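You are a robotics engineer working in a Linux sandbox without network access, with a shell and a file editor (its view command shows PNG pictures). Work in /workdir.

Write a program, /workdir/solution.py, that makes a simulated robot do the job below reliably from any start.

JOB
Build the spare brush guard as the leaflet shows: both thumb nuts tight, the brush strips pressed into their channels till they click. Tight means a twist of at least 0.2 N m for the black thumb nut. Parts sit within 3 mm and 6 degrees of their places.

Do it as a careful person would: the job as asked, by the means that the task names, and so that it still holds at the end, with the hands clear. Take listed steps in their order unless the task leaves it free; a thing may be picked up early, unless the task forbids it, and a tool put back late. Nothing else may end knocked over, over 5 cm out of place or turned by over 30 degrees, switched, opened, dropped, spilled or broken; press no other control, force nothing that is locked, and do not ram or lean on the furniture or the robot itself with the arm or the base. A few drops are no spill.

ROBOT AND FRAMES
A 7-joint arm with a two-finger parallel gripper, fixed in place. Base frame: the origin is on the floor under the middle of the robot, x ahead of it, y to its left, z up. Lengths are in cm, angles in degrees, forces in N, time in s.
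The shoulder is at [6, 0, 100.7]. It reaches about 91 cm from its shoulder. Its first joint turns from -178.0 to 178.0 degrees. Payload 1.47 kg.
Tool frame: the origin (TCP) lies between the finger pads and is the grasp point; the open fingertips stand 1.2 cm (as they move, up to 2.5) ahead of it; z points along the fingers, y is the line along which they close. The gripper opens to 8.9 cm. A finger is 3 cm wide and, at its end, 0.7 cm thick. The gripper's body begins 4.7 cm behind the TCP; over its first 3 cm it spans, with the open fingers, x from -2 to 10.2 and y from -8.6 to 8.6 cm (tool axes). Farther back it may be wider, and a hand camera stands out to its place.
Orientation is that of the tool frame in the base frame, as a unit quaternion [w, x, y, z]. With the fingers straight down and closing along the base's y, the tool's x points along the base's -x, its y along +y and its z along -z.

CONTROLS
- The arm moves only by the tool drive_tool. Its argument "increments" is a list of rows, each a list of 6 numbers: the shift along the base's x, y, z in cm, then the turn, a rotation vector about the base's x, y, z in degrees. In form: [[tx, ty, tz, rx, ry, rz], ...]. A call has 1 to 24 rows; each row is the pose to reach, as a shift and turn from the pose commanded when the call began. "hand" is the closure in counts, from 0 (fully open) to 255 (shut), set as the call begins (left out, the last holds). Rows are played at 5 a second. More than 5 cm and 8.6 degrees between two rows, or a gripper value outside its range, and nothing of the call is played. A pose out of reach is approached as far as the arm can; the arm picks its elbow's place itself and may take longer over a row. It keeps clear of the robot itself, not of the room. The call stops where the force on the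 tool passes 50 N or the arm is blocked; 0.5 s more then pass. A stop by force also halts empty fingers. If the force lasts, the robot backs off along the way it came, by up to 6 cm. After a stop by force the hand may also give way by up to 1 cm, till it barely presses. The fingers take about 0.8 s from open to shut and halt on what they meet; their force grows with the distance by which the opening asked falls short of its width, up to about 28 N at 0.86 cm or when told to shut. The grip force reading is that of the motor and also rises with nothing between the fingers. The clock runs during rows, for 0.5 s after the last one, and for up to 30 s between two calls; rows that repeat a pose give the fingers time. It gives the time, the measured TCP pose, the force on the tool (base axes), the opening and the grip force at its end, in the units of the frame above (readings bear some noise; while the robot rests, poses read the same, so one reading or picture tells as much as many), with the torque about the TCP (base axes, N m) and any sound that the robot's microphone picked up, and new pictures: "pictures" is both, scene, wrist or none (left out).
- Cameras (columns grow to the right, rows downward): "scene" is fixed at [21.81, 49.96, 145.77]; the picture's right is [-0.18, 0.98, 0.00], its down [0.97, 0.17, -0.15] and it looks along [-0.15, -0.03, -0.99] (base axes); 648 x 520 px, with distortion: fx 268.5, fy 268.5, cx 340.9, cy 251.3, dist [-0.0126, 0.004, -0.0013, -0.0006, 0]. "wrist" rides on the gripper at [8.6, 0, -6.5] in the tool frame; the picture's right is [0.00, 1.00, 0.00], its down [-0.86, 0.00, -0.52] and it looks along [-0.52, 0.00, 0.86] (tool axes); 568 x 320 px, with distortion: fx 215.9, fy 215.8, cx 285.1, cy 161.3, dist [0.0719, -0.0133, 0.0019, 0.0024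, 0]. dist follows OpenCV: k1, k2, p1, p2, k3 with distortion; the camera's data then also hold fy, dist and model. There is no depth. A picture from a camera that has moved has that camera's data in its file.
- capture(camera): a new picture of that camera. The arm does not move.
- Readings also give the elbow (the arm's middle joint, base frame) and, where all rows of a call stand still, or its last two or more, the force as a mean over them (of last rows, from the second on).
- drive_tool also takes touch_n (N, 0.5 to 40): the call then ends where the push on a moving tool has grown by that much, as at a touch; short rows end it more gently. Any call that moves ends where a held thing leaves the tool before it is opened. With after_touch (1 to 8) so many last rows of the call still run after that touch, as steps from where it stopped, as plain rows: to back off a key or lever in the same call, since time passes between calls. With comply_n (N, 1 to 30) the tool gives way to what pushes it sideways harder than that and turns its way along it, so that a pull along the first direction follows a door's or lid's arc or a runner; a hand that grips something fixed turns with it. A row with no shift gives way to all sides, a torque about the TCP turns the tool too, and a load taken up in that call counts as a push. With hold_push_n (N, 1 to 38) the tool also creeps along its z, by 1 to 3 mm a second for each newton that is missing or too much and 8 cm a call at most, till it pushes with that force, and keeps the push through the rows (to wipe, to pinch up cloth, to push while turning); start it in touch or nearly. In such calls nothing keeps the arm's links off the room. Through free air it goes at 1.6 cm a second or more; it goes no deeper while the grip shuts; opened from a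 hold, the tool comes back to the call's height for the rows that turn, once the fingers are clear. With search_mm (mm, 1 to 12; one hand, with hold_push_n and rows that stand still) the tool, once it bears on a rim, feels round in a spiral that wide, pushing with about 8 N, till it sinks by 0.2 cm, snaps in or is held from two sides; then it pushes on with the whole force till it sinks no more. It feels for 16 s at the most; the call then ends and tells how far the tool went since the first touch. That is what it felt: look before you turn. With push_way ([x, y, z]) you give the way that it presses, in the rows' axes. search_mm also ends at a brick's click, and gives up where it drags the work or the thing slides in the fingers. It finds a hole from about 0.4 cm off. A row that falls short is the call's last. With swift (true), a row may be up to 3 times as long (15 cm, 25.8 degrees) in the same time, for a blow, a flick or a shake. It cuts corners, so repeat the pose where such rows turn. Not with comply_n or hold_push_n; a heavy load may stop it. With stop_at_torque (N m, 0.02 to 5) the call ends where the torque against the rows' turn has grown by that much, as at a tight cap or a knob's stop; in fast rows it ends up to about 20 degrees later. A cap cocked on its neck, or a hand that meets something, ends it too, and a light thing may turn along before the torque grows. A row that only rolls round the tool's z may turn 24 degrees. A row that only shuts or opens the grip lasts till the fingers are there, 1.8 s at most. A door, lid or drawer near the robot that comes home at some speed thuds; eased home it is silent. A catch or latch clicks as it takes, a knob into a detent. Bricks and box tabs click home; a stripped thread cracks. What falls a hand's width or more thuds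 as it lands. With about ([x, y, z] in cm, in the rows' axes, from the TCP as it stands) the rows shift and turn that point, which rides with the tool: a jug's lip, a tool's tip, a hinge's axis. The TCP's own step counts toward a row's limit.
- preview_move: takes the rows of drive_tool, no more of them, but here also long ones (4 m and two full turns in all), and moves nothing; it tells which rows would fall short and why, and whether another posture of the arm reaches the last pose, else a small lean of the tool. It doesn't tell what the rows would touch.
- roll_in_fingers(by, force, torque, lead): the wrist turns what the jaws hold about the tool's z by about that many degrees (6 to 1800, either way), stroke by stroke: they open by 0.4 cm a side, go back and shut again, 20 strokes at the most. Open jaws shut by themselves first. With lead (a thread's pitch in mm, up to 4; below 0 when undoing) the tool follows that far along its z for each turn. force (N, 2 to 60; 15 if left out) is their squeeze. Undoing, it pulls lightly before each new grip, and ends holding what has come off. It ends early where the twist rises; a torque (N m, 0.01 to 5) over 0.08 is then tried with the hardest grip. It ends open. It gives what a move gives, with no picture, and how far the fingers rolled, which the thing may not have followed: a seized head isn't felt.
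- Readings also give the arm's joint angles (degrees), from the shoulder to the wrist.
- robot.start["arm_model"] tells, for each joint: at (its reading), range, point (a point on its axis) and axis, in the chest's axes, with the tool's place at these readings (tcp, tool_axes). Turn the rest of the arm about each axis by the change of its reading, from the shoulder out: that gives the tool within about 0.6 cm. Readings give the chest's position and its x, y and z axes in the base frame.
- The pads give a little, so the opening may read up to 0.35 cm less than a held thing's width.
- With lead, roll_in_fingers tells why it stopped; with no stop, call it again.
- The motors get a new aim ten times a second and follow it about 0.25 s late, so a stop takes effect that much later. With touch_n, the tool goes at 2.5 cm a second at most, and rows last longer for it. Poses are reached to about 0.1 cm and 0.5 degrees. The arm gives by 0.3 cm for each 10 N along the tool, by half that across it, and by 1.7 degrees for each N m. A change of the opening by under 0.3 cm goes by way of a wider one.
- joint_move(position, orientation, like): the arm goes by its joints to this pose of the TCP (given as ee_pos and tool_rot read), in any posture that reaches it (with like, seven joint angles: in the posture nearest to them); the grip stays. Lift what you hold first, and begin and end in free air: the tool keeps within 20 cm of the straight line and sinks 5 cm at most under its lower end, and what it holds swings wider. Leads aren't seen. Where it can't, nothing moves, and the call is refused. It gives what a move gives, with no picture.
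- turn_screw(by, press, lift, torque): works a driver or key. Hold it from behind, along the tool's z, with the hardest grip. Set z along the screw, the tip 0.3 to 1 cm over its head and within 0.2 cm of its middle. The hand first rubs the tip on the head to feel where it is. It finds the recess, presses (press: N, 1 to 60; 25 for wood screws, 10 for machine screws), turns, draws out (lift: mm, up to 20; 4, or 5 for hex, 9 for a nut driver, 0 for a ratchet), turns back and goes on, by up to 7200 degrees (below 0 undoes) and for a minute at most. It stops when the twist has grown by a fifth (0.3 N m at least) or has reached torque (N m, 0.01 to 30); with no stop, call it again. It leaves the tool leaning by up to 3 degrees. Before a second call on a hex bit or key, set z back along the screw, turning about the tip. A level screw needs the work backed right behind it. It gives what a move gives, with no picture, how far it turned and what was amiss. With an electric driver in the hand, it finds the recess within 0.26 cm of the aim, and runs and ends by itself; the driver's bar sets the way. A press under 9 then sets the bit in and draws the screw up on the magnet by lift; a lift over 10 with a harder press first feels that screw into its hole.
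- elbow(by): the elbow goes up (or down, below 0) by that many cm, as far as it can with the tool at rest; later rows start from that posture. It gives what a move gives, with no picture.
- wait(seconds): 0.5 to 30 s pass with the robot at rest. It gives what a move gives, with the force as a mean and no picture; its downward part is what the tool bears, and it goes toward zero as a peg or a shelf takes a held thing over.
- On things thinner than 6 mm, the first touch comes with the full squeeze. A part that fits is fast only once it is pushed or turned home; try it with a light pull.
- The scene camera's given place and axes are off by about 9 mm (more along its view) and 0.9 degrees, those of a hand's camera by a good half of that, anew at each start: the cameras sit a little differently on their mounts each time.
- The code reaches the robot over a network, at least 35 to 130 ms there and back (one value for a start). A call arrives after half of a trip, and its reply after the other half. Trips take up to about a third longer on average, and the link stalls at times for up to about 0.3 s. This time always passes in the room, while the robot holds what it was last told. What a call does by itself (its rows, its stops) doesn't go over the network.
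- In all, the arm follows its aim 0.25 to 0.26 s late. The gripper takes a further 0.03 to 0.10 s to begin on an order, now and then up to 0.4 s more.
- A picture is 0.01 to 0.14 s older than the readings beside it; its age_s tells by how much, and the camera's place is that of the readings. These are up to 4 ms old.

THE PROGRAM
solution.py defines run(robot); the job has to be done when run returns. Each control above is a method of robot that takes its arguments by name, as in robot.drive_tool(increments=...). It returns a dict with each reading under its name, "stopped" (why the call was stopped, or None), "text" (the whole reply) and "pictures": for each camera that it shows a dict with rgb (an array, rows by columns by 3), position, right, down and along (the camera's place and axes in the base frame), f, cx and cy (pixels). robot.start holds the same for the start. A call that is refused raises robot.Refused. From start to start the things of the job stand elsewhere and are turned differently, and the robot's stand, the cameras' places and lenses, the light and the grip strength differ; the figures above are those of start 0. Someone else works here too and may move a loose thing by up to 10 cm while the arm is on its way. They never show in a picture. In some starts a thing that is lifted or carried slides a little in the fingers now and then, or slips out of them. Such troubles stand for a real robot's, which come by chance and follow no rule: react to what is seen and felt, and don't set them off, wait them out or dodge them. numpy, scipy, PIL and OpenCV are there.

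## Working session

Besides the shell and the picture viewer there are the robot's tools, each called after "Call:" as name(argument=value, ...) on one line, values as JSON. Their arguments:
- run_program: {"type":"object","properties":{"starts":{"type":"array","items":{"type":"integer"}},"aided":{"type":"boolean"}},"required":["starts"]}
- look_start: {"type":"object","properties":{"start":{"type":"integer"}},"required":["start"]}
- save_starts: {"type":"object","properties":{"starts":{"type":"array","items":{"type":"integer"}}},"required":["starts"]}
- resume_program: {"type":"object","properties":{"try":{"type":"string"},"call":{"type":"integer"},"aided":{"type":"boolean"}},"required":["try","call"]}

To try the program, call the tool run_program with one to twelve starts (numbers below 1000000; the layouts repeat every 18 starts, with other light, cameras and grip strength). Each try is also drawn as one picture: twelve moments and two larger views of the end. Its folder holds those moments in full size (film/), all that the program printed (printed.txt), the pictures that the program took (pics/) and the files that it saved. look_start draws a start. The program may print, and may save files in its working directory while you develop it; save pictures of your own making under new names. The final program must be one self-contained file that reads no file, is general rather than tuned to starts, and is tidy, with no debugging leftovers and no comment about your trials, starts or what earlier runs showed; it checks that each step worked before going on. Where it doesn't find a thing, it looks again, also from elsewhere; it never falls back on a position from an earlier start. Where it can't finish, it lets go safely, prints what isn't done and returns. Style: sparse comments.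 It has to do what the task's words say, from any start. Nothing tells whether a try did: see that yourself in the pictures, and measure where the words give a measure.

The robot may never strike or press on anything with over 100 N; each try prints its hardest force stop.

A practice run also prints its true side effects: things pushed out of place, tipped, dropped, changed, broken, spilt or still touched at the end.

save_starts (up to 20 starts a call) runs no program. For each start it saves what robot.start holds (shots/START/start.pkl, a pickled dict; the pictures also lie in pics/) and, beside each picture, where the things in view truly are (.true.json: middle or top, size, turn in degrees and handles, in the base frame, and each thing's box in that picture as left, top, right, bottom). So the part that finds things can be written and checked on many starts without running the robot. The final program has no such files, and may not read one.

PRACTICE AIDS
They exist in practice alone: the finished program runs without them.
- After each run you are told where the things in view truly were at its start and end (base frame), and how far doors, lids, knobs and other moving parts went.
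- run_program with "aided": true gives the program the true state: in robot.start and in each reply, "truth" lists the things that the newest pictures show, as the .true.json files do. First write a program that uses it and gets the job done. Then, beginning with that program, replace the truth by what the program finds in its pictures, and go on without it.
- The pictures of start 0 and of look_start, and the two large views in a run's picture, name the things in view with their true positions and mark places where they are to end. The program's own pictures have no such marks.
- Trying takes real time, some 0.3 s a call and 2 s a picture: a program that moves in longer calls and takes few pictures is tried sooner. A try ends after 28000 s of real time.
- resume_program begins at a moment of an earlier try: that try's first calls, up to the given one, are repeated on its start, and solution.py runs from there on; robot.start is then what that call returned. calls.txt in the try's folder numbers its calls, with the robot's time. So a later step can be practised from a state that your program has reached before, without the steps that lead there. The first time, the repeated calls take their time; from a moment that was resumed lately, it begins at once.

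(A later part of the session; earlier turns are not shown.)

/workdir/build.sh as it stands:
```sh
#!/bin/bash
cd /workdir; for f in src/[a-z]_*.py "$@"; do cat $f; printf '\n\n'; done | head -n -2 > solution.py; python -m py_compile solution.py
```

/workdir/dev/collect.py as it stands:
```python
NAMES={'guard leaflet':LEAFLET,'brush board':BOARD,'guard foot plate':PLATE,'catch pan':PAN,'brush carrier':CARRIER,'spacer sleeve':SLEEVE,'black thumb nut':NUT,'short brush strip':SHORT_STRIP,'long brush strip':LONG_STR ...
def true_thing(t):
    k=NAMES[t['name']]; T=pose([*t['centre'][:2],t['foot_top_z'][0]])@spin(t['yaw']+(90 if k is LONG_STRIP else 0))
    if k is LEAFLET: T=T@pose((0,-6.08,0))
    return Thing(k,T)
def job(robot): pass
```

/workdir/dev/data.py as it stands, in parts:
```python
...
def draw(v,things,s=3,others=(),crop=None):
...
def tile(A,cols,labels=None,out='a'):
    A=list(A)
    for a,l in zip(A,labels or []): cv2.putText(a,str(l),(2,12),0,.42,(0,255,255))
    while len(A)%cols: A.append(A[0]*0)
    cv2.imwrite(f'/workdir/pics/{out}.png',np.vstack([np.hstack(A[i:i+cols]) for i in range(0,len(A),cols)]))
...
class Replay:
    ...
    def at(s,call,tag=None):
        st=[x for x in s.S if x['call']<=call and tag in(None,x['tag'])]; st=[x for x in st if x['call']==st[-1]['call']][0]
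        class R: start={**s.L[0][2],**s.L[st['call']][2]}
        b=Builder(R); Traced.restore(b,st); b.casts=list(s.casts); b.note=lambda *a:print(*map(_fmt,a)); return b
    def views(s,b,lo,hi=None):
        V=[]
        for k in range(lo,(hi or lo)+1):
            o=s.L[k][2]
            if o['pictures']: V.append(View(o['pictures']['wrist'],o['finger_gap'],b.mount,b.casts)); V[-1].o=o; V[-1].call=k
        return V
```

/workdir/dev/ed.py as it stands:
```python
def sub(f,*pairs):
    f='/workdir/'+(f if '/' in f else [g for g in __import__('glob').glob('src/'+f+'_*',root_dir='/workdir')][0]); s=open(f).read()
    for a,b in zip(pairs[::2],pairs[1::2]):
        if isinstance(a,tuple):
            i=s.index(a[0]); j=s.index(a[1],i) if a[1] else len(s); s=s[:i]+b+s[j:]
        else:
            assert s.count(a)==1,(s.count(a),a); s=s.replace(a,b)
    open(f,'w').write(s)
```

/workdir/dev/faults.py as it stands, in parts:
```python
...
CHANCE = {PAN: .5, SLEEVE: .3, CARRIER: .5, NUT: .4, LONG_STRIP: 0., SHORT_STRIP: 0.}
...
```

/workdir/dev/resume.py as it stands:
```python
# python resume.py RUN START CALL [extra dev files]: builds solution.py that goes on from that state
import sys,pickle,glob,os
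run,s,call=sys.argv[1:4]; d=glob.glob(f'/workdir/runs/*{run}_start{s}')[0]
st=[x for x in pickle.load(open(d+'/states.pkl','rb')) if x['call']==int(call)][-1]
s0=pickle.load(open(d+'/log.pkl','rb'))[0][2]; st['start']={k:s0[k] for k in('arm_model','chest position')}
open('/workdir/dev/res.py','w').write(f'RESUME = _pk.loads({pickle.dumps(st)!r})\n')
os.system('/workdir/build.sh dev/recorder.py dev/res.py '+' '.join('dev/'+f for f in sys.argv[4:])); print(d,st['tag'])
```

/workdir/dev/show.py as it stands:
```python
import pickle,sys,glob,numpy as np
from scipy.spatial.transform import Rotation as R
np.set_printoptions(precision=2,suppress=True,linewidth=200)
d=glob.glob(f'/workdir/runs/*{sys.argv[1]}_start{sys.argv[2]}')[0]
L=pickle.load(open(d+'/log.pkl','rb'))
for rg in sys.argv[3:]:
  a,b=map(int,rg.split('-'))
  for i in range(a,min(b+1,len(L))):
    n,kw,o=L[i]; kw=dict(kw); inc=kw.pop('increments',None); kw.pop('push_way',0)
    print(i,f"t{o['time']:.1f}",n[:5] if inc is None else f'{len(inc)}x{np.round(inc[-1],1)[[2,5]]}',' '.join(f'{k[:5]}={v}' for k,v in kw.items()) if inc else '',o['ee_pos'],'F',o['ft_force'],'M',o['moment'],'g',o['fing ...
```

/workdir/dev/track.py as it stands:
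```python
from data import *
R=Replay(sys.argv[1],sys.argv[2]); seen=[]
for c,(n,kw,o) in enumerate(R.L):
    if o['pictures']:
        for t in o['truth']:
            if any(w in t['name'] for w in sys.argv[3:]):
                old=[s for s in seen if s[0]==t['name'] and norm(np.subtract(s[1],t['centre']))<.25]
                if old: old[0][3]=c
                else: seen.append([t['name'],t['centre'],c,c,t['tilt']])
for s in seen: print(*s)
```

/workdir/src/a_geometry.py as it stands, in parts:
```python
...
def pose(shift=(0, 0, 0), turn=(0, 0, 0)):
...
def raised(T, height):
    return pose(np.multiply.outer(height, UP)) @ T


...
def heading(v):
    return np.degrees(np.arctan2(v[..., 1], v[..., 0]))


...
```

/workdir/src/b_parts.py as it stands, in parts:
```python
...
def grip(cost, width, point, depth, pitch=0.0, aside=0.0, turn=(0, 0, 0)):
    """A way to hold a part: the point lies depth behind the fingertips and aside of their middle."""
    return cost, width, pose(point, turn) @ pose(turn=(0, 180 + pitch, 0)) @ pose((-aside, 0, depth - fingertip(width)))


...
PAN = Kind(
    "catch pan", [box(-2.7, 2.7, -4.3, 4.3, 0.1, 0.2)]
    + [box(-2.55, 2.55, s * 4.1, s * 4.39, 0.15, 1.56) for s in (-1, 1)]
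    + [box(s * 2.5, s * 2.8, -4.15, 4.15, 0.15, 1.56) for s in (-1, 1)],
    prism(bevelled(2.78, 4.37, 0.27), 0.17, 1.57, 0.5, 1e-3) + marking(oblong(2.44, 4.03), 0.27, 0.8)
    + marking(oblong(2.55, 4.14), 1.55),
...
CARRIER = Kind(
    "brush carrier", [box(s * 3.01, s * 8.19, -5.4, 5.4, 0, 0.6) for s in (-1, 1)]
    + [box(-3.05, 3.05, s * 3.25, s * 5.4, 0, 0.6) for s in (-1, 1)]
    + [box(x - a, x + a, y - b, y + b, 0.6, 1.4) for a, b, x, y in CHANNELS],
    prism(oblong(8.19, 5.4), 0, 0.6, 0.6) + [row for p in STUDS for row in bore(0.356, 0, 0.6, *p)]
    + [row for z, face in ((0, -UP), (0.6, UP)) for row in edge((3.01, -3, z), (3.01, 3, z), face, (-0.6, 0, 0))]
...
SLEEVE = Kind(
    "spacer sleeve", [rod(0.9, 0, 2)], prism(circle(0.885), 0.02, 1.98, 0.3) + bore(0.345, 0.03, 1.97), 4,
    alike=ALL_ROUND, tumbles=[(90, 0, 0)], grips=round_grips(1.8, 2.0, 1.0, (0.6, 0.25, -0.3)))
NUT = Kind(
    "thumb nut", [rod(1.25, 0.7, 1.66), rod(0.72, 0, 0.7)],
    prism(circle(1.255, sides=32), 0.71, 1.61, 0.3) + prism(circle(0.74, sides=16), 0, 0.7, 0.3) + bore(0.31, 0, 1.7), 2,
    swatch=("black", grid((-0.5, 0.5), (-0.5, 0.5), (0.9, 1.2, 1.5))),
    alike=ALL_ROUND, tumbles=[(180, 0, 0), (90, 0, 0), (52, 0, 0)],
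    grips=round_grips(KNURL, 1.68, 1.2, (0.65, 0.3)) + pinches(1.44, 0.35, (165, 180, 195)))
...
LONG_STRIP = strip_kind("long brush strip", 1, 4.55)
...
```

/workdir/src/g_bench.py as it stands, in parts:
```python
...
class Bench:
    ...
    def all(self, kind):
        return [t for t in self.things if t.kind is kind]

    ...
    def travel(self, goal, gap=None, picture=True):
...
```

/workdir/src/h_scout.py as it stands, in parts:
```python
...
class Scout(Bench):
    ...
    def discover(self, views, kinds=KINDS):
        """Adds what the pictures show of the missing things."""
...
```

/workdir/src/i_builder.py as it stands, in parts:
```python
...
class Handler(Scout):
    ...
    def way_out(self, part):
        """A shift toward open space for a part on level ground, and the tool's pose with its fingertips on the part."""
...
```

Call:
run_program(starts=[90,91,92,93,94,95,96,97,98,105], aided=true)

```text
start 90: the program ran to its end; ended at 702 s after 333 calls; force stops 0; side effects: none; picture: runs/039_start90/film.png
truly, at the start (base frame, cm): guard foot plate middle [32.1, 41.3, 76.6], turned 9.0 degrees; catch pan middle [9.4, 49.8, 74.8], turned -11.0 degrees; spacer sleeve middle [63.1, 31.5, 75.0], turned -137.0 degrees; spacer sleeve middle [55.4, 9.8, 75.0], turned 133.0 degrees; spacer sleeve middle [62.2, 27.9, 74.9], turned 139.0 degrees; spacer sleeve middle [51.6, 11.5, 75.6], turned -25.0 degrees; brush carrier middle [18.2, 60.3, 74.7], turned -43.0 degrees; black thumb nut middle [32.7, 19.6, 74.8], turned -78.0 degrees; black thumb nut middle [43.2, 27.7, 75.4], turned -121.0 degrees; long brush strip middle [51.0, 32.5, 77.9], turned -133.0 degrees; short brush strip middle [46.3, 29.6, 77.9], turned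 -43.0 degrees; short brush strip middle [54.3, 22.1, 77.9], turned -43.0 degrees; guard leaflet middle [49.2, 54.3, 88.7], turned -44.0 degrees
truly, at the end (base frame, cm): guard foot plate middle [32.1, 41.3, 76.6], turned 9.0 degrees; catch pan middle [32.0, 41.3, 76.0], turned 8.0 degrees; spacer sleeve middle [25.9, 36.4, 76.2], turned -82.0 degrees; brush carrier middle [32.0, 41.4, 77.9], turned 9.0 degrees; black thumb nut middle [24.7, 44.3, 79.2], turned -70.0 degrees; black thumb nut middle [38.2, 46.3, 79.2], turned -171.0 degrees; long brush strip middle [28.1, 40.8, 81.2], turned 9.0 degrees; short brush strip middle [32.6, 37.3, 81.2], turned -171.0 degrees; short brush strip middle [31.4, 45.4, 81.2], turned 8.0 degrees; guard leaflet middle [49.2, 54.3, 88.7], turned -44.0 degrees; brush board middle [48.4, 24.4, 74.6], turned -43.0 degrees
truly, parts that move: sample box left back ear turns from 90 (shut) to 0 (open) degrees: 0 at the start, 0 to 0 on the way, 0 at the end; sample box left lid wing turns from 90 (shut) to 0 (open) degrees: 0 at the start, 0 to 0 on the way, 0 at the end
drop strip 178 drop strip 239 267 t561 short brush strip is not in the fingers
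drop strip 283 The brush guard is built.
real 465 cpu 41

start 91: the program ran to its end; ended at 514 s after 254 calls; force stops 0; side effects: none; picture: runs/039_start91/film.png
truly, at the start (base frame, cm): guard foot plate middle [37.7, 35.2, 76.6], turned 28.0 degrees; catch pan middle [21.5, 46.8, 74.8], turned 66.0 degrees; spacer sleeve middle [66.8, 12.5, 75.0], turned 58.0 degrees; spacer sleeve middle [44.3, 51.1, 75.0], turned -157.0 degrees; spacer sleeve middle [64.0, 22.0, 75.6], turned -174.0 degrees; spacer sleeve middle [56.3, 9.9, 75.6], turned 86.0 degrees; brush carrier middle [31.9, 58.3, 74.7], turned -43.0 degrees; black thumb nut middle [40.9, 20.9, 75.4], turned 79.0 degrees; black thumb nut middle [53.9, 39.5, 74.8], turned -135.0 degrees; long brush strip middle [57.9, 29.2, 77.9], turned -135.0 degrees; short brush strip middle [53.1, 26.5, 77.9], turned -45.0 degrees; short brush strip middle [60.9, 18.8, 77.9], turned -45.0 degrees; guard leaflet middle [54.3, 55.7, 88.7], turned -44.0 degrees
truly, at the end (base frame, cm): guard foot plate middle [37.7, 35.2, 76.6], turned 28.0 degrees; catch pan middle [37.8, 35.2, 76.0], turned 28.0 degrees; brush carrier middle [37.7, 35.1, 77.9], turned 28.0 degrees; black thumb nut middle [29.8, 35.5, 79.2], turned 76.0 degrees; black thumb nut middle [41.8, 41.9, 79.2], turned -77.0 degrees; long brush strip middle [34.2, 33.2, 81.2], turned -152.0 degrees; short brush strip middle [35.8, 38.7, 81.2], turned 28.0 degrees; short brush strip middle [39.6, 31.4, 81.2], turned 28.0 degrees; brush board middle [55.3, 21.0, 74.6], turned -45.0 degrees; guard leaflet middle [54.3, 55.7, 88.7], turned -44.0 degrees
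truly, parts that move: sample box left side turns from 90 (shut) to 0 (open) degrees: 0 at the start, 0 to 0 on the way, 0 at the end; sample box left back ear turns from 90 (shut) to 0 (open) degrees: 0 at the start, 0 to 0 on the way, 0 at the end
drop strip 150 drop strip 182 drop strip 214 The brush guard is built.
real 355 cpu 30

start 92: the program ran to its end; ended at 654 s after 304 calls; force stops 0; side effects: none; picture: runs/039_start92/film.png
truly, at the start (base frame, cm): guard foot plate middle [32.4, 52.3, 76.6], turned -45.0 degrees; catch pan middle [2.3, 63.7, 74.8], turned 140.0 degrees; spacer sleeve middle [13.7, 52.6, 75.0], turned 89.0 degrees; spacer sleeve middle [42.4, 39.7, 75.6], turned 36.0 degrees; spacer sleeve middle [46.6, 49.3, 75.0], turned -116.0 degrees; spacer sleeve middle [62.1, 32.9, 75.6], turned 166.0 degrees; brush carrier middle [16.2, 68.6, 74.7], turned 124.0 degrees; black thumb nut middle [23.0, 45.5, 74.8], turned -101.0 degrees; black thumb nut middle [29.8, 41.0, 74.8], turned 160.0 degrees; long brush strip middle [50.4, 38.9, 77.9], turned -128.0 degrees; short brush strip middle [45.9, 35.6, 77.9], turned -38.0 degrees; short brush strip middle [54.6, 28.9, 77.9], turned -38.0 degrees; brush board middle [48.8, 30.3, 74.6], turned -38.0 degrees; guard leaflet middle [46.6, 63.5, 88.7], turned -46.0 degrees
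truly, at the end (base frame, cm): guard foot plate middle [32.4, 52.2, 76.6], turned -46.0 degrees; catch pan middle [32.4, 52.2, 76.0], turned 134.0 degrees; brush carrier middle [32.3, 52.2, 77.9], turned -46.0 degrees; black thumb nut middle [30.5, 59.9, 79.2], turned -41.0 degrees; black thumb nut middle [40.0, 50.2, 79.2], turned 69.0 degrees; long brush strip middle [29.6, 55.0, 81.2], turned -46.0 degrees; short brush strip middle [29.4, 49.3, 81.2], turned -46.0 degrees; short brush strip middle [35.2, 55.0, 81.2], turned -45.0 degrees; guard leaflet middle [46.6, 63.5, 88.7], turned -46.0 degrees; brush board middle [48.8, 30.3, 74.6], turned -38.0 degrees
truly, parts that move: sample box left lid wing turns from 90 (shut) to 0 (open) degrees: 0 at the start, 0 to 0 on the way, 0 at the end
74 t173  row 8: the held thing left the tool; the commanded pose is no
drop strip 180 drop strip 244 266 t571 short brush strip is not in the fingers
The brush guard is built.
real 447 cpu 36

start 93: the program ran to its end; ended at 585 s after 298 calls; force stops 0; side effects: none; picture: runs/039_start93/film.png
truly, at the start (base frame, cm): guard foot plate middle [27.2, 46.5, 76.6], turned -122.0 degrees; catch pan middle [9.0, 49.9, 74.8], turned -74.0 degrees; spacer sleeve middle [45.6, 16.2, 75.6], turned -142.0 degrees; spacer sleeve middle [38.9, 26.3, 75.6], turned 109.0 degrees; spacer sleeve middle [33.5, 29.5, 75.0], turned -90.0 degrees; spacer sleeve middle [59.1, 33.4, 74.9], turned -49.0 degrees; brush carrier middle [14.2, 63.7, 74.7], turned -40.0 degrees; black thumb nut middle [20.7, 33.5, 74.8], turned 0.0 degrees; black thumb nut middle [43.2, 10.0, 74.8], turned 127.0 degrees; long brush strip middle [52.3, 33.6, 77.9], turned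 -136.0 degrees; short brush strip middle [47.4, 31.0, 77.9], turned -46.0 degrees; short brush strip middle [55.1, 23.1, 77.9], turned -46.0 degrees; brush board middle [49.5, 25.3, 74.6], turned -46.0 degrees; guard leaflet middle [46.4, 56.2, 88.7], turned -47.0 degrees
truly, at the end (base frame, cm): guard foot plate middle [27.3, 46.5, 76.6], turned -122.0 degrees; catch pan middle [27.3, 46.5, 76.0], turned -122.0 degrees; brush carrier middle [27.3, 46.4, 77.9], turned -122.0 degrees; black thumb nut middle [27.1, 38.6, 79.2], turned -15.0 degrees; black thumb nut middle [34.2, 50.2, 79.2], turned 94.0 degrees; long brush strip middle [29.4, 49.8, 81.2], turned -122.0 degrees; short brush strip middle [30.8, 44.3, 81.2], turned 58.0 degrees; short brush strip middle [23.8, 48.6, 81.2], turned 58.0 degrees; guard leaflet middle [46.4, 56.2, 88.7], turned -47.0 degrees; brush board middle [49.5, 25.3, 74.6], turned -46.0 degrees
truly, parts that move: sample box left back ear turns from 90 (shut) to 0 (open) degrees: 0 at the start, 0 to 0 on the way, 0 at the end; sample box left lid wing turns from 90 (shut) to 0 (open) degrees: 0 at the start, 0 to 0 on the way, 0 at the end; sample box left side turns from 90 (shut) to 0 (open) degrees: 0 at the start, 0 to 0 on the way, 0 at the end
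drop strip 173 drop strip 206 261 t508 short brush strip is not where it was
The brush guard is built.
real 397 cpu 40

start 94: the program ran to its end; ended at 672 s after 330 calls; force stops 0; side effects: none; picture: runs/039_start94/film.png
truly, at the start (base frame, cm): guard foot plate middle [39.8, 38.1, 76.6], turned -140.0 degrees; catch pan middle [9.7, 52.3, 74.8], turned -57.0 degrees; spacer sleeve middle [21.8, 35.5, 75.0], turned 54.0 degrees; spacer sleeve middle [27.4, 28.3, 75.0], turned -3.0 degrees; spacer sleeve middle [23.0, 41.5, 75.0], turned 112.0 degrees; spacer sleeve middle [54.7, 7.1, 74.9], turned -137.0 degrees; brush carrier middle [23.3, 56.9, 74.7], turned 130.0 degrees; black thumb nut middle [58.0, 30.2, 74.8], turned 118.0 degrees; black thumb nut middle [41.2, 14.6, 75.4], turned -148.0 degrees; long brush strip middle [51.9, 28.3, 77.9], turned -133.0 degrees; short brush strip middle [47.2, 25.5, 77.9], turned -43.0 degrees; short brush strip middle [55.2, 17.9, 77.9], turned -43.0 degrees; guard leaflet middle [52.1, 51.2, 88.7], turned -46.0 degrees; brush board middle [49.5, 19.9, 74.6], turned -43.0 degrees
truly, at the end (base frame, cm): guard foot plate middle [39.8, 38.1, 76.6], turned -140.0 degrees; catch pan middle [39.8, 38.2, 76.0], turned 40.0 degrees; brush carrier middle [39.8, 38.1, 77.9], turned -140.0 degrees; black thumb nut middle [37.1, 30.7, 79.2], turned -172.0 degrees; black thumb nut middle [47.6, 39.4, 79.2], turned 175.0 degrees; long brush strip middle [42.8, 40.7, 81.2], turned 40.0 degrees; short brush strip middle [42.4, 35.0, 81.2], turned 40.0 degrees; short brush strip middle [37.2, 41.3, 81.2], turned 40.0 degrees; guard leaflet middle [52.2, 51.3, 88.7], turned -46.0 degrees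; brush board middle [49.5, 19.9, 74.6], turned -44.0 degrees
truly, parts that move: sample box left back ear turns from 90 (shut) to 0 (open) degrees: 0 at the start, 0 to 0 on the way, 0 at the end
drop strip 162 200 t403 long brush strip is not where it was
drop strip 234 275 t553 short brush strip is not in the fingers
The brush guard is built.
real 419 cpu 36

start 95: the program ran to its end; ended at 527 s after 261 calls; force stops 0; side effects: none; picture: runs/039_start95/film.png
truly, at the start (base frame, cm): guard foot plate middle [37.9, 55.2, 76.6], turned -63.0 degrees; catch pan middle [23.1, 46.0, 74.8], turned -45.0 degrees; spacer sleeve middle [71.8, 35.9, 75.0], turned -132.0 degrees; spacer sleeve middle [50.5, 48.4, 75.0], turned 112.0 degrees; spacer sleeve middle [47.0, 38.2, 75.0], turned 137.0 degrees; spacer sleeve middle [63.4, 16.1, 75.0], turned -110.0 degrees; brush carrier middle [23.7, 68.3, 74.7], turned 32.0 degrees; black thumb nut middle [37.0, 29.2, 74.8], turned 117.0 degrees; black thumb nut middle [31.0, 42.6, 74.8], turned 46.0 degrees; long brush strip middle [59.3, 35.9, 77.9], turned -135.0 degrees; short brush strip middle [54.4, 33.2, 77.9], turned -45.0 degrees; short brush strip middle [62.2, 25.5, 77.9], turned -45.0 degrees
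truly, at the end (base frame, cm): guard foot plate middle [37.9, 55.2, 76.6], turned -63.0 degrees; catch pan middle [37.8, 55.2, 76.0], turned -63.0 degrees; brush carrier middle [37.9, 55.1, 77.9], turned -63.0 degrees; black thumb nut middle [44.5, 50.9, 79.2], turned 114.0 degrees; black thumb nut middle [38.4, 63.1, 79.2], turned 71.0 degrees; long brush strip middle [36.1, 58.5, 81.2], turned 117.0 degrees; short brush strip middle [34.3, 53.2, 81.2], turned -63.0 degrees; short brush strip middle [41.6, 57.0, 81.2], turned -63.0 degrees; guard leaflet middle [59.1, 57.5, 88.7], turned -44.0 degrees; brush board middle [56.6, 27.6, 74.6], turned -45.0 degrees
truly, parts that move: sample box left back ear turns from 90 (shut) to 0 (open) degrees: 0 at the start, 0 to 0 on the way, 0 at the end; sample box left lid wing turns from 90 (shut) to 0 (open) degrees: 0 at the start, 0 to 0 on the way, 0 at the end
drop strip 150 drop strip 235 The brush guard is built.
real 362 cpu 25

start 96: the program ran to its end; ended at 681 s after 347 calls; force stops 0; side effects: none; picture: runs/039_start96/film.png
truly, at the start (base frame, cm): guard foot plate middle [33.8, 35.7, 76.6], turned 61.0 degrees; catch pan middle [12.2, 36.8, 74.8], turned 141.0 degrees; spacer sleeve middle [52.6, -2.1, 75.0], turned -75.0 degrees; spacer sleeve middle [42.4, 27.1, 75.0], turned -130.0 degrees; spacer sleeve middle [63.6, 16.6, 75.0], turned -90.0 degrees; spacer sleeve middle [19.7, 30.1, 75.0], turned -91.0 degrees; brush carrier middle [15.9, 52.7, 74.7], turned 119.0 degrees; black thumb nut middle [31.5, 13.5, 75.3], turned -134.0 degrees; black thumb nut middle [72.5, 16.9, 74.8], turned 1.0 degrees; long brush strip middle [50.7, 20.6, 77.9], turned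 -135.0 degrees; short brush strip middle [46.0, 17.9, 77.9], turned -45.0 degrees; short brush strip middle [53.8, 10.2, 77.9], turned -45.0 degrees; guard leaflet middle [49.4, 46.6, 88.7], turned -45.0 degrees; brush board middle [48.1, 12.2, 74.6], turned -45.0 degrees
truly, at the end (base frame, cm): guard foot plate middle [33.8, 35.7, 76.6], turned 61.0 degrees; catch pan middle [33.9, 35.7, 76.0], turned 61.0 degrees; brush carrier middle [33.8, 35.8, 77.9], turned 60.0 degrees; black thumb nut middle [33.7, 43.6, 79.2], turned 56.0 degrees; black thumb nut middle [27.0, 31.7, 79.2], turned 1.0 degrees; long brush strip middle [49.3, 21.8, 78.5], turned -121.0 degrees; short brush strip middle [46.0, 17.9, 77.9], turned -45.0 degrees; short brush strip middle [53.8, 10.2, 77.9], turned -45.0 degrees; guard leaflet middle [49.4, 46.6, 88.7], turned -45.0 degrees; brush board middle [48.1, 12.2, 74.6], turned -45.0 degrees
truly, parts that move: sample box left lid wing turns from 90 (shut) to 0 (open) degrees: 0 at the start, 0 to 0 on the way, 0 at the end; sample box left side turns from 90 (shut) to 0 (open) degrees: 0 at the start, 0 to 0 on the way, 0 at the end; sample box left back ear turns from 90 (shut) to 0 (open) degrees: 0 at the start, 0 to 0 on the way, 0 at the end
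64 t117 spacer sleeve is not where it was
drop strip 175 223 t426 long brush strip is not where it was
286 t555 TROUBLE a long brush strip was not found
292 t566 long brush strip lies where the fingers cannot get at it
298 t579 long brush strip lies where the fingers cannot get at it
304 t592 long brush strip lies where the fingers cannot get at it
310 t604 long brush strip lies where the fingers cannot get at it
316 t616 long brush strip lies where the fingers cannot get at it
322 t629 long brush strip lies where the fingers cannot get at it
328 t641 long brush strip lies where the fingers cannot get at it
334 t654 long brush strip lies where the fingers cannot get at it
340 t666 long brush strip lies where the fingers cannot get at it
346 t679 long brush strip lies where the fingers cannot get at it
Stopped, because the long brush strip lies where the fingers cannot get at it. Not done: long brush strip, short brush strip, short brush strip.
real 435 cpu 63

start 97: the program ran to its end; ended at 606 s after 279 calls; force stops 0; side effects: none; picture: runs/039_start97/film.png
truly, at the start (base frame, cm): guard foot plate middle [35.3, 40.6, 76.6], turned -43.0 degrees; catch pan middle [15.0, 48.4, 74.8], turned 39.0 degrees; spacer sleeve middle [34.9, 27.3, 75.0], turned -157.0 degrees; spacer sleeve middle [51.3, 9.2, 75.6], turned 19.0 degrees; spacer sleeve middle [28.6, 27.7, 75.0], turned -124.0 degrees; spacer sleeve middle [48.4, 40.8, 75.0], turned -61.0 degrees; brush carrier middle [21.4, 60.3, 74.7], turned -54.0 degrees; black thumb nut middle [71.0, 25.4, 74.8], turned 30.0 degrees; black thumb nut middle [25.5, 35.5, 74.8], turned 70.0 degrees; long brush strip middle [52.2, 28.9, 77.9], turned -135.0 degrees; short brush strip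 middle [47.4, 26.2, 77.9], turned -45.0 degrees; short brush strip middle [55.2, 18.4, 77.9], turned -45.0 degrees; brush board middle [49.5, 20.5, 74.6], turned -45.0 degrees; guard leaflet middle [46.9, 55.2, 88.7], turned -45.0 degrees
truly, at the end (base frame, cm): guard foot plate middle [35.2, 40.3, 76.6], turned -45.0 degrees; catch pan middle [35.2, 40.4, 76.0], turned -45.0 degrees; brush carrier middle [35.2, 40.2, 77.9], turned -45.0 degrees; black thumb nut middle [42.9, 38.4, 79.2], turned 15.0 degrees; black thumb nut middle [33.2, 47.9, 79.2], turned 84.0 degrees; long brush strip middle [32.4, 43.0, 81.2], turned -45.0 degrees; short brush strip middle [32.3, 37.3, 81.2], turned 135.0 degrees; short brush strip middle [38.1, 43.2, 81.2], turned -45.0 degrees; guard leaflet middle [46.9, 55.2, 88.7], turned -45.0 degrees; brush board middle [49.4, 20.4, 74.6], turned -45.0 degrees
truly, parts that move: sample box left side turns from 90 (shut) to 0 (open) degrees: 0 at the start, 0 to 0 on the way, 0 at the end; sample box left front ear turns from 90 (shut) to 0 (open) degrees: -0 at the start, -0 to -0 on the way, -0 at the end
103 t209 spacer sleeve is not where it was
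drop strip 176 drop strip 231 256 t555 short brush strip did not go home
The brush guard is built.
real 446 cpu 40

start 98: the program ran to its end; ended at 685 s after 317 calls; force stops 0; side effects: none; picture: runs/039_start98/film.png
truly, at the start (base frame, cm): guard foot plate middle [45.1, 35.0, 76.6], turned 43.0 degrees; catch pan middle [26.5, 39.1, 74.8], turned 139.0 degrees; spacer sleeve middle [52.0, 23.8, 75.6], turned -50.0 degrees; spacer sleeve middle [47.2, 10.4, 75.0], turned 119.0 degrees; spacer sleeve middle [57.3, 11.6, 75.6], turned -39.0 degrees; spacer sleeve middle [52.9, 7.3, 75.0], turned -109.0 degrees; brush carrier middle [32.9, 53.2, 74.7], turned -45.0 degrees; black thumb nut middle [58.5, 32.9, 74.8], turned 88.0 degrees; black thumb nut middle [72.7, 25.8, 74.8], turned 19.0 degrees; long brush strip middle [62.8, 25.3, 77.9], turned -135.0 degrees; short brush strip middle [58.0, 22.6, 77.9], turned -45.0 degrees; short brush strip middle [65.8, 14.9, 77.9], turned -45.0 degrees; brush board middle [60.1, 17.0, 74.6], turned -45.0 degrees; guard leaflet middle [55.7, 54.6, 88.7], turned -46.0 degrees
truly, at the end (base frame, cm): guard foot plate middle [45.1, 35.0, 76.6], turned 43.0 degrees; catch pan middle [45.2, 35.0, 76.0], turned -137.0 degrees; brush carrier middle [45.1, 35.0, 77.9], turned 43.0 degrees; black thumb nut middle [37.4, 33.2, 79.2], turned 117.0 degrees; black thumb nut middle [47.3, 42.5, 79.2], turned 34.0 degrees; long brush strip middle [42.2, 32.4, 81.2], turned -137.0 degrees; short brush strip middle [47.9, 32.0, 81.2], turned -137.0 degrees; short brush strip middle [42.3, 38.0, 81.2], turned 43.0 degrees; guard leaflet middle [55.7, 54.6, 88.7], turned -46.0 degrees;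 brush board middle [59.4, 17.5, 74.6], turned -46.0 degrees
truly, parts that move: sample box left lid wing turns from 90 (shut) to 0 (open) degrees: 0 at the start, 0 to 0 on the way, 0 at the end; sample box left side turns from 90 (shut) to 0 (open) degrees: 0 at the start, 0 to 0 on the way, 0 at the end; sample box left front ear turns from 90 (shut) to 0 (open) degrees: -0 at the start, -0 to -0 on the way, -0 at the end; sample box left back ear turns from 90 (shut) to 0 (open) degrees: 0 at the start, 0 to 0 on the way, 0 at the end
59 t121 spacer sleeve is not where it was
drop strip 158 183 t396 long brush strip did not go home
drop strip 212 237 t520 short brush strip did not go home
drop strip 266 279 t605 short brush strip is not in the fingers
The brush guard is built.
real 509 cpu 46

start 105: the program ran to its end; ended at 900 s after 422 calls; force stops 0; side effects: none; picture: runs/039_start105/film.png
truly, at the start (base frame, cm): guard foot plate middle [45.7, 49.2, 76.6], turned -53.0 degrees; catch pan middle [30.8, 42.8, 74.8], turned -155.0 degrees; spacer sleeve middle [43.3, 22.7, 74.9], turned 133.0 degrees; spacer sleeve middle [60.2, 43.6, 75.0], turned -89.0 degrees; spacer sleeve middle [41.4, 34.4, 75.0], turned -138.0 degrees; spacer sleeve middle [67.3, 34.6, 75.0], turned 133.0 degrees; brush carrier middle [27.2, 62.7, 74.7], turned -55.0 degrees; black thumb nut middle [75.0, 33.5, 74.8], turned -124.0 degrees; black thumb nut middle [35.1, 32.0, 74.8], turned -50.0 degrees; long brush strip middle [59.6, 34.9, 77.9], turned -134.0 degrees; short brush strip middle [54.9, 32.1, 77.9], turned -44.0 degrees; short brush strip middle [62.8, 24.5, 77.9], turned -44.0 degrees; brush board middle [57.1, 26.5, 74.6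], turned -44.0 degrees
truly, at the end (base frame, cm): guard foot plate middle [45.6, 49.0, 76.6], turned -54.0 degrees; catch pan middle [45.7, 49.0, 76.0], turned 126.0 degrees; brush carrier middle [45.5, 49.1, 77.9], turned -54.0 degrees; black thumb nut middle [52.9, 45.9, 79.2], turned -116.0 degrees; black thumb nut middle [44.8, 56.9, 79.2], turned 17.0 degrees; long brush strip middle [43.3, 52.3, 81.2], turned -54.0 degrees; short brush strip middle [42.2, 46.7, 81.2], turned -54.0 degrees; short brush strip middle [48.9, 51.5, 81.2], turned -54.0 degrees; guard leaflet middle [59.1, 58.7, 88.7], turned -46.0 degrees; brush board middle [56.9, 26.3, 74.6], turned -44.0 degrees
28 t61 catch pan is not where it was
56 t112  row 19: the held thing left the tool; the commanded pose is n
drop strip 192 223 t455 long brush strip is not where it was
233 t480 long brush strip is not in the fingers
247 t507  row 6: the held thing left the tool; the commanded pose is n
drop strip 290 312 t643 short brush strip did not go home
drop strip 371 385 t818  row 14: the held thing left the tool; the commanded pose is 
The brush guard is built.
real 644 cpu 58
```

```bash
cd /workdir/dev && grep -v " there [^l]" ../runs/039_start96/notes.txt | awk '$1>=168 && $1<=300' | grep -v fill | cut -c1-190; python track.py 39 96 long; cat > t40.py <<'E'
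from data import *
R=Replay(39,96); b=R.at(292,'fill')
V=R.views(b,216,223)+R.views(b,287,292)
nut=[t for t in b.things if t.kind is LONG_STRIP and not t.seat][0]
tile([draw(v,[nut],3,b.things,(420,320)) for v in V[:1]+V[2:]],3,[v.call for v in V[:1]+V[2:]])
E
python t40.py
```

```text
169 t322  there long brush strip True [0. 0.] 0.72 60
174 t332 DROP long brush strip [34.68 30.58 88.32]
176 t335 TROUBLE the arm was stopped on its way: ~
213 t408 found long brush strip 0.54 [49.14 22.95 78.47] [0. 0. 1.]
213 t408 plan long brush strip 1.01 [ 49.14  22.95  78.79   0.     0.   -40.06] stop None
218 t417  there long brush strip False [0. 0.] 0.16 63
223 t426  there long brush strip False [0. 0.] 0.36 210
223 t426 TROUBLE the long brush strip is not where it was
286 t555 TROUBLE a long brush strip was not found
292 t566 found long brush strip 0.56 [-9.02 90.13 77.28] [0. 0. 1.]
292 t566 plan long brush strip inf [-9.02 90.13 77.59 -0.    0.   47.32] stop None
292 t566 TROUBLE the long brush strip lies where the fingers cannot get at it
298 t579 plan long brush strip inf [-9.02 90.13 77.59 -0.    0.   47.32] stop None
298 t579 TROUBLE the long brush strip lies where the fingers cannot get at it
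long brush strip [50.7, 20.6, 77.9] 0 169 0
long brush strip [49.3, 21.8, 78.5] 179 346 180
```

View /workdir/pics/a.png

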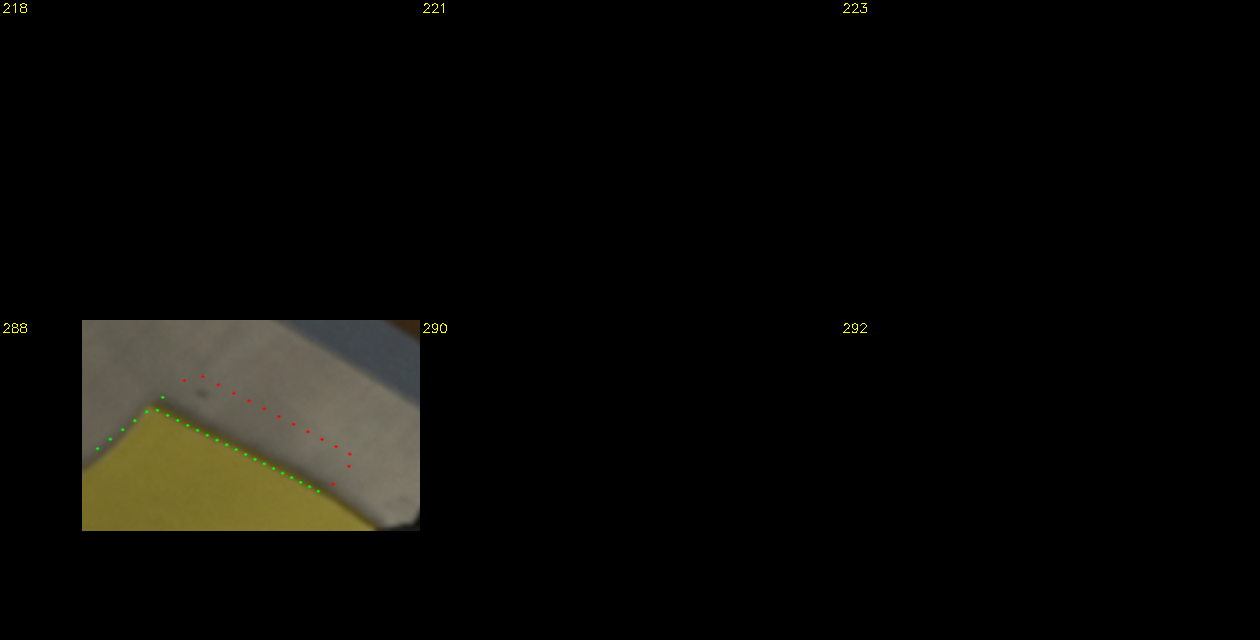

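```bash
cd /workdir/dev && f(){ echo "== $1"; grep -v " there [^ls]\| there sp\|fill\|in hand" ../runs/039_start$1/notes.txt | awk "\$1>=$2 && \$1<=$3" | grep -v "True \[0. 0.\]" | sed 's/brush strip//; s/array//g; s/  */ /g' | cut -c1-170; python show.py 39 $1 $4; python track.py 39 $1 strip | awk "\$(NF-1)>=$2 && \$(NF-2)<=$3 && \$(NF-2)>=$2-12"; }; f 90 246 277 264-267; f 92 250 276 263-266; f 94 250 285 272-275; f 98 270 290 276-279; f 105 223 243 230-233
```

```text
== 90
247 t513 there short False [0. 0.] 0.14 92
247 t513 found short 0.61 [44.19 27.25 75.7 ] [-0.64 -0.76 -0.11]
247 t513 found short 0.57 [39.56 41.23 80.95] [-0.03 -0.01 1. ]
247 t513 plan short 0.14 [39.55 41.23 81.26 0.29 -1.48 -1.84] stop None
249 t521 there short True [-0.04 -0.04] 0.84 49
262 t550 inspect short 0.56 [-0.11 0.05 0.06] 2.22
262 t550 plan short 46.66 [ 42.79 25.1 77.94 39.53 -25.45 47.45] stop (([45.89, 20.81, 74.55]), ([0., 0., 1.]))
265 t556 there short True [0.03 0.1 ] 0.55 51
267 t561 TROUBLE the short is not in the fingers
275 t577 found short 0.68 [42.75 29.82 75.05] [-0.71 -0.7 0. ]
275 t577 plan short 37.11 [ 42.58 29.65 77.08 42.16 -42.7 44.63] stop (([45.89, 20.81, 74.55]), ([0., 0., 1.]))
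277 t584 there short True [ 0.17 -0.05] 0.85 40
264 t554.5 joint  [42.79, 25.07, 83.0] F [-0.6, 0.4, -0.7] M [0.03, 0.02, -0.02] g 8.87   
265 t555.9 4x[-1.  0.] hand=15 pictu=wrist [42.86, 25.16, 81.87] F [0.2, 0.8, 0.8] M [0.01, -0.04, 0.02] g 8.42   
266 t559.0 12x[-4.   0.4] touch=4 hand=58 [42.86, 25.24, 78.0] F [0.5, 0.4, -0.5] M [0.03, 0.02, 0.01] g 6.86   
267 t560.6 1x[0. 0.] hand=255 [43.18, 25.3, 78.51] F [1.8, -1.8, 9.0] M [0.05, -0.05, -0.01] g 0.01   
short brush strip [39.6, 41.2, 81.1] 243 249 0
short brush strip [31.5, 45.5, 88.3] 253 253 1
short brush strip [31.4, 45.4, 81.2] 260 332 0
short brush strip [42.7, 29.6, 75.5] 271 277 96
== 92
253 t543 found short 0.64 [35.85 35.9 75.22] [-0.95 -0.27 -0.15]
253 t543 plan short 36.98 [ 36.44 35.93 77.59 13.57 -36.12 195.15] stop (([44.47, 28.24, 74.55]), ([0., 0., 1.]))
255 t549 there short False [0. 0.] 0.22 55
262 t562 there short True [ 0.01 -0.04] 0.72 151
266 t571 TROUBLE the short is not in the fingers
275 t587 found short 0.75 [35.42 38.87 74.5 ] [-0.96 -0.26 0. ]
275 t587 plan short 44.74 [ 35.65 38.02 76.45 57.86 15.89 105.35] stop (([47.46, 26.92, 77.48]), ([-0.92, 0.4 , 0. ]))
263 t564.9 joint  [36.39, 35.89, 82.1] F [-0.3, 0.2, -0.3] M [0.01, 0.0, -0.01] g 8.86   
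264 t566.4 4x[-0.6 -0. ] hand=15 [36.44, 35.93, 81.52] F [0.4, -1.1, 1.1] M [-0.01, 0.0, -0.01] g 8.43   
265 t569.5 12x[-4.   0.5] touch=4 hand=58 [36.43, 35.87, 77.65] F [-0.9, 0.8, 0.0] M [-0.03, -0.04, 0.02] g 6.91   
266 t571.3 1x[ 0. -0.] hand=255 [36.48, 35.89, 77.76] F [0.2, 0.0, 4.0] M [0.0, -0.01, 0.0] g 0.01   
short brush strip [35.9, 35.8, 74.9] 249 262 93
short brush strip [35.4, 38.8, 74.5] 271 277 89
== 94
259 t526 inspect short 0.58 [ 0.02 -0.07 -0.04] 1.65
259 t526 plan short 80.82 [56.87 29.07 77.74 24.88 -2.76 40.58] stop (([47.42, 13.53, 75.05]), ([ 0.97, -0.24, 0. ]))
262 t531 there short False [0. 0.] 0.33 55
270 t544 there short True [0.08 0.01] 0.65 156
275 t553 TROUBLE the short is not in the fingers
285 t569 found short 0.71 [56.19 33.19 74.5 ] [0.8 0.6 0. ]
285 t569 plan short 68.01 [ 55.41 32.61 77.04 23.88 -32.09 36.66] stop (([22.76, 49.89, 74.5 ]), ([-0.97, 0.26, 0. ]))
272 t546.6 joint  [56.91, 29.08, 94.05] F [-0.2, -0.3, -0.5] M [0.01, -0.03, 0.03] g 8.86   
273 t548.5 6x[-12.2   0. ] hand=15 [56.84, 29.08, 81.86] F [0.0, 0.9, 0.1] M [0.01, 0.02, 0.0] g 8.44   
274 t551.5 12x[-4.1 -0.6] touch=4 hand=58 [57.0, 29.09, 77.68] F [0.6, -0.2, 0.8] M [0.0, -0.03, -0.01] g 6.91   
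275 t553.1 1x[ 0. -0.] hand=255 [57.0, 29.06, 77.67] F [-0.3, 0.5, 0.2] M [-0.01, 0.02, 0.02] g 0.0   
short brush strip [58.1, 31.2, 74.5] 239 270 89
short brush strip [42.5, 35.0, 81.2] 257 329 0
short brush strip [56.3, 33.2, 74.5] 281 289 89
== 98
274 t592 found short 0.63 [59.44 15.34 75.28] [ 0.74 -0.66 -0.12]
274 t592 plan short 52.87 [ 59.69 15.15 77.71 -19.17 25.55 50.33] stop (([54.28, 16.04, 77.48]), ([ 0.71, -0.7 , 0. ]))
276 t598 there short True [-0.23 0.03] 0.69 54
276 t598 plan short 52.86 [ 59.46 15.17 77.71 -17.9 26.45 47.55] stop (([54.23, 17. , 77.48]), ([ 0.72, -0.69, 0. ]))
277 t600 there short True [-0.07 -0.06] 0.60 55
279 t605 TROUBLE the short is not in the fingers
287 t619 found short 0.76 [56.79 17.48 75.05] [ 0.74 -0.68 0. ]
287 t619 plan short 42.05 [ 58.47 15.94 77.59 27. 29.51 137.54] stop (([55.6 , 14.74, 74.55]), ([0., 0., 1.]))
289 t624 there short True [ 0.06 -0.03] 0.57 51
276 t597.8 1x[ 0. -0.] hand=0 pictu=wrist [59.73, 15.13, 81.75] F [-0.1, -0.4, -0.9] M [-0.02, -0.01, 0.02] g 8.89   
277 t599.8 4x[ 0.  -2.8] hand=0 pictu=wrist [59.46, 15.16, 81.78] F [0.3, -0.5, 0.4] M [-0.03, -0.01, 0.0] g 8.89   
278 t602.9 12x[-4.  -0.2] touch=4 hand=38 [59.4, 15.16, 77.77] F [-0.6, 0.8, 0.5] M [0.0, -0.02, -0.02] g 7.57   
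279 t604.9 1x[0. 0.] hand=255 [59.78, 15.04, 78.5] F [0.7, -1.7, 13.4] M [0.01, 0.02, -0.01] g 0.0   
short brush strip [59.4, 15.3, 75.1] 270 277 89
short brush strip [56.9, 17.4, 75.1] 283 289 89
== 105
223 t455 there long False [0. 0.] 0.22 186
223 t455 found long 0.68 [37.38 41.93 75.46] [-0.44 0.89 0.13]
223 t455 TROUBLE the long is not where it was
229 t469 there long True [ 0.02 -0.02] 0.74 220
229 t469 plan long 52.04 [ 37.02 41.44 77.51 27.51 -42.92 23.23] stop (([31.29, 38.48, 78.55]), ([0.55, 0.84, 0. ]))
231 t475 there long True [-0.1 -0.06] 0.55 55
233 t480 TROUBLE the long is not in the fingers
241 t494 found long 0.63 [36.22 46.25 75.47] [-0.46 0.89 0.06]
241 t494 plan long 47.35 [35.72 45.86 77.52 -5.86 18.13 27.87] stop (([27.62, 43.29, 78.55]), ([0.45, 0.89, 0. ]))
243 t500 there long True [ 0.07 -0.07] 0.64 50
230 t474.5 joint  [37.01, 41.4, 81.54] F [0.1, 0.3, -0.3] M [0.01, -0.01, -0.02] g 8.81   
231 t475.3 1x[ 0. -0.] hand=0 pictu=wrist [37.0, 41.4, 81.54] F [-0.3, -0.5, 0.2] M [-0.03, 0.02, -0.01] g 8.81   
232 t478.4 12x[-4.   0.3] touch=4 hand=38 [36.83, 41.36, 77.53] F [-0.1, -0.3, 0.7] M [0.01, -0.04, -0.03] g 7.54   
233 t479.8 1x[ 0. -0.] hand=255 [37.01, 41.48, 78.09] F [-0.7, -3.2, 7.1] M [0.16, 0.03, 0.02] g 1.88 in row 1: the held thing left the tool; th  
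long brush strip [37.3, 42.0, 75.1] 216 231 89
long brush strip [36.2, 46.3, 75.3] 237 243 88
```

```bash
cd /workdir/dev && python - <<'E'
from ed import sub
sub('b', "tumbles=[(90, 0, 0), (0, 90, 0)], grips", "tumbles=[(90, 0, 0), (0, 90, 0), (180, 0, 0)], grips",
"""        grips.append(grip(12, 1.0, (0, 0, 2.5), 0, side * pitch))
""", """        grips += [grip(12, 1.0, (0, 0, 2.5), 0, side * pitch), grip(14, 1.0, (0, 0, 2.0), 0, side * (90 + pitch))]
""")
sub('i', """        arm = self.arm
        shift, tool = self.way_out(part)
        self.travel(raised(tool, 3), 0.01, picture=False)
        self.things.remove(part)
""", """        arm = self.arm
        try:
            shift, tool = self.way_out(part)
            self.travel(raised(tool, 3), 0.01, picture=False)
        finally:
            self.things.remove(part)
""")
sub('e', """    return max(found, key=lambda f: f[1])
""", """    thing, score, weight = max(found, key=lambda f: f[1])
    return thing, score - 0.1 * (thing.kind.loose and len(views) < 2), weight
""")
E
cat > t45.py <<'E'
from data import *
R=Replay(39,96)
calls=[s['call'] for s in R.S if s['tag']=='view' and 176<s['call']<=292]
for i in range(0,len(calls)-2):
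    c=calls[i+2]
    if c not in (183,189,195,201,207,213,223,229,235,292) and not any(s['call']==c and s['tag']=='fill' for s in R.S): continue
    b=R.at(c); b.things=[t for t in b.things if t.kind is not LONG_STRIP]
    b.discover(R.views(b,calls[i],c))
    print(c,[(t.middle,t.pose[:3,2],heading(t.pose[:3,0])) for t in b.all(LONG_STRIP)])
E
python t45.py; grep " fill 8" ../runs/039_start96/notes.txt | head -4
```

```text
183 []
189 []
195 [(array([49.36, 21.8 , 78.47]), array([-0., -0., -1.]), np.float64(-30.721340537617525))]
201 [(array([49.59, 22.18, 78.47]), array([ 0.,  0., -1.]), np.float64(141.3594626106755))]
207 []
213 [(array([49.17, 21.91, 78.47]), array([ 0.,  0., -1.]), np.float64(148.2779100733666))]
223 []
229 []
235 []
292 []
165 t317 fill 8
172 t328 fill 8
183 t346 fill 8
213 t408 fill 8
```

```bash
cd /workdir/dev && cat > nofault.py <<'E'
CHANCE.update({PAN: 0, SLEEVE: 0, CARRIER: 0, NUT: 0})
SEATS = _SEATS[:9]
E
python resume.py 039 96 183 faults.py nofault.py
```

```text
/workdir/runs/039_start96 fill
```

Call:
resume_program(try="039_start96", call=183, aided=true)

```text
start 96: the program ran to its end; ended at 1566 s after 537 calls; force stops 0; side effects: none; picture: runs/040_start96/film.png
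truly, at the start (base frame, cm): guard foot plate middle [33.8, 35.7, 76.6], turned 61.0 degrees; catch pan middle [12.2, 36.8, 74.8], turned 141.0 degrees; spacer sleeve middle [52.6, -2.1, 75.0], turned -75.0 degrees; spacer sleeve middle [42.4, 27.1, 75.0], turned -130.0 degrees; spacer sleeve middle [63.6, 16.6, 75.0], turned -90.0 degrees; spacer sleeve middle [19.7, 30.1, 75.0], turned -91.0 degrees; brush carrier middle [15.9, 52.7, 74.7], turned 119.0 degrees; black thumb nut middle [31.5, 13.5, 75.3], turned -134.0 degrees; black thumb nut middle [72.5, 16.9, 74.8], turned 1.0 degrees; long brush strip middle [50.7, 20.6, 77.9], turned -135.0 degrees; short brush strip middle [46.0, 17.9, 77.9], turned -45.0 degrees; short brush strip middle [53.8, 10.2, 77.9], turned -45.0 degrees; guard leaflet middle [49.4, 46.6, 88.7], turned -45.0 degrees; brush board middle [48.1, 12.2, 74.6], turned -45.0 degrees
truly, at the end (base frame, cm): guard foot plate middle [33.8, 35.7, 76.6], turned 61.0 degrees; catch pan middle [33.9, 35.7, 76.0], turned 61.0 degrees; spacer sleeve middle [34.0, 27.9, 76.2], turned -131.0 degrees; brush carrier middle [33.8, 35.8, 77.9], turned 60.0 degrees; black thumb nut middle [33.7, 43.6, 79.2], turned 56.0 degrees; black thumb nut middle [27.0, 31.7, 79.2], turned 1.0 degrees; long brush strip middle [49.3, 21.8, 78.5], turned -121.0 degrees; short brush strip middle [46.0, 17.9, 77.9], turned -45.0 degrees; short brush strip middle [53.8, 10.2, 77.9], turned -45.0 degrees; brush board middle [48.1, 12.2, 74.6], turned -45.0 degrees; guard leaflet middle [49.4, 46.6, 88.7], turned -45.0 degrees; moulded knob middle [70.0, -13.4, 74.8], turned -5.0 degrees
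truly, parts that move: sample box left lid wing turns from 90 (shut) to 0 (open) degrees: 0 at the start, 0 to 0 on the way, 0 at the end; sample box left side turns from 90 (shut) to 0 (open) degrees: 0 at the start, 0 to 0 on the way, 0 at the end; sample box left back ear turns from 90 (shut) to 0 (open) degrees: 0 at the start, 0 to 0 on the way, 0 at the end
21 t390 long brush strip is not where it was
64 t488 long brush strip is not where it was
107 t588 long brush strip is not where it was
150 t689 long brush strip is not where it was
193 t789 long brush strip is not where it was
236 t888 long brush strip is not where it was
279 t986 long brush strip is not where it was
322 t1082 long brush strip is not where it was
365 t1178 long brush strip is not where it was
408 t1273 long brush strip is not where it was
450 t1368 long brush strip is not where it was
493 t1465 long brush strip is not where it was
536 t1564 long brush strip is not where it was
Stopped, because the long brush strip is not where it was. Not done: long brush strip.
real 1067 cpu 216
```

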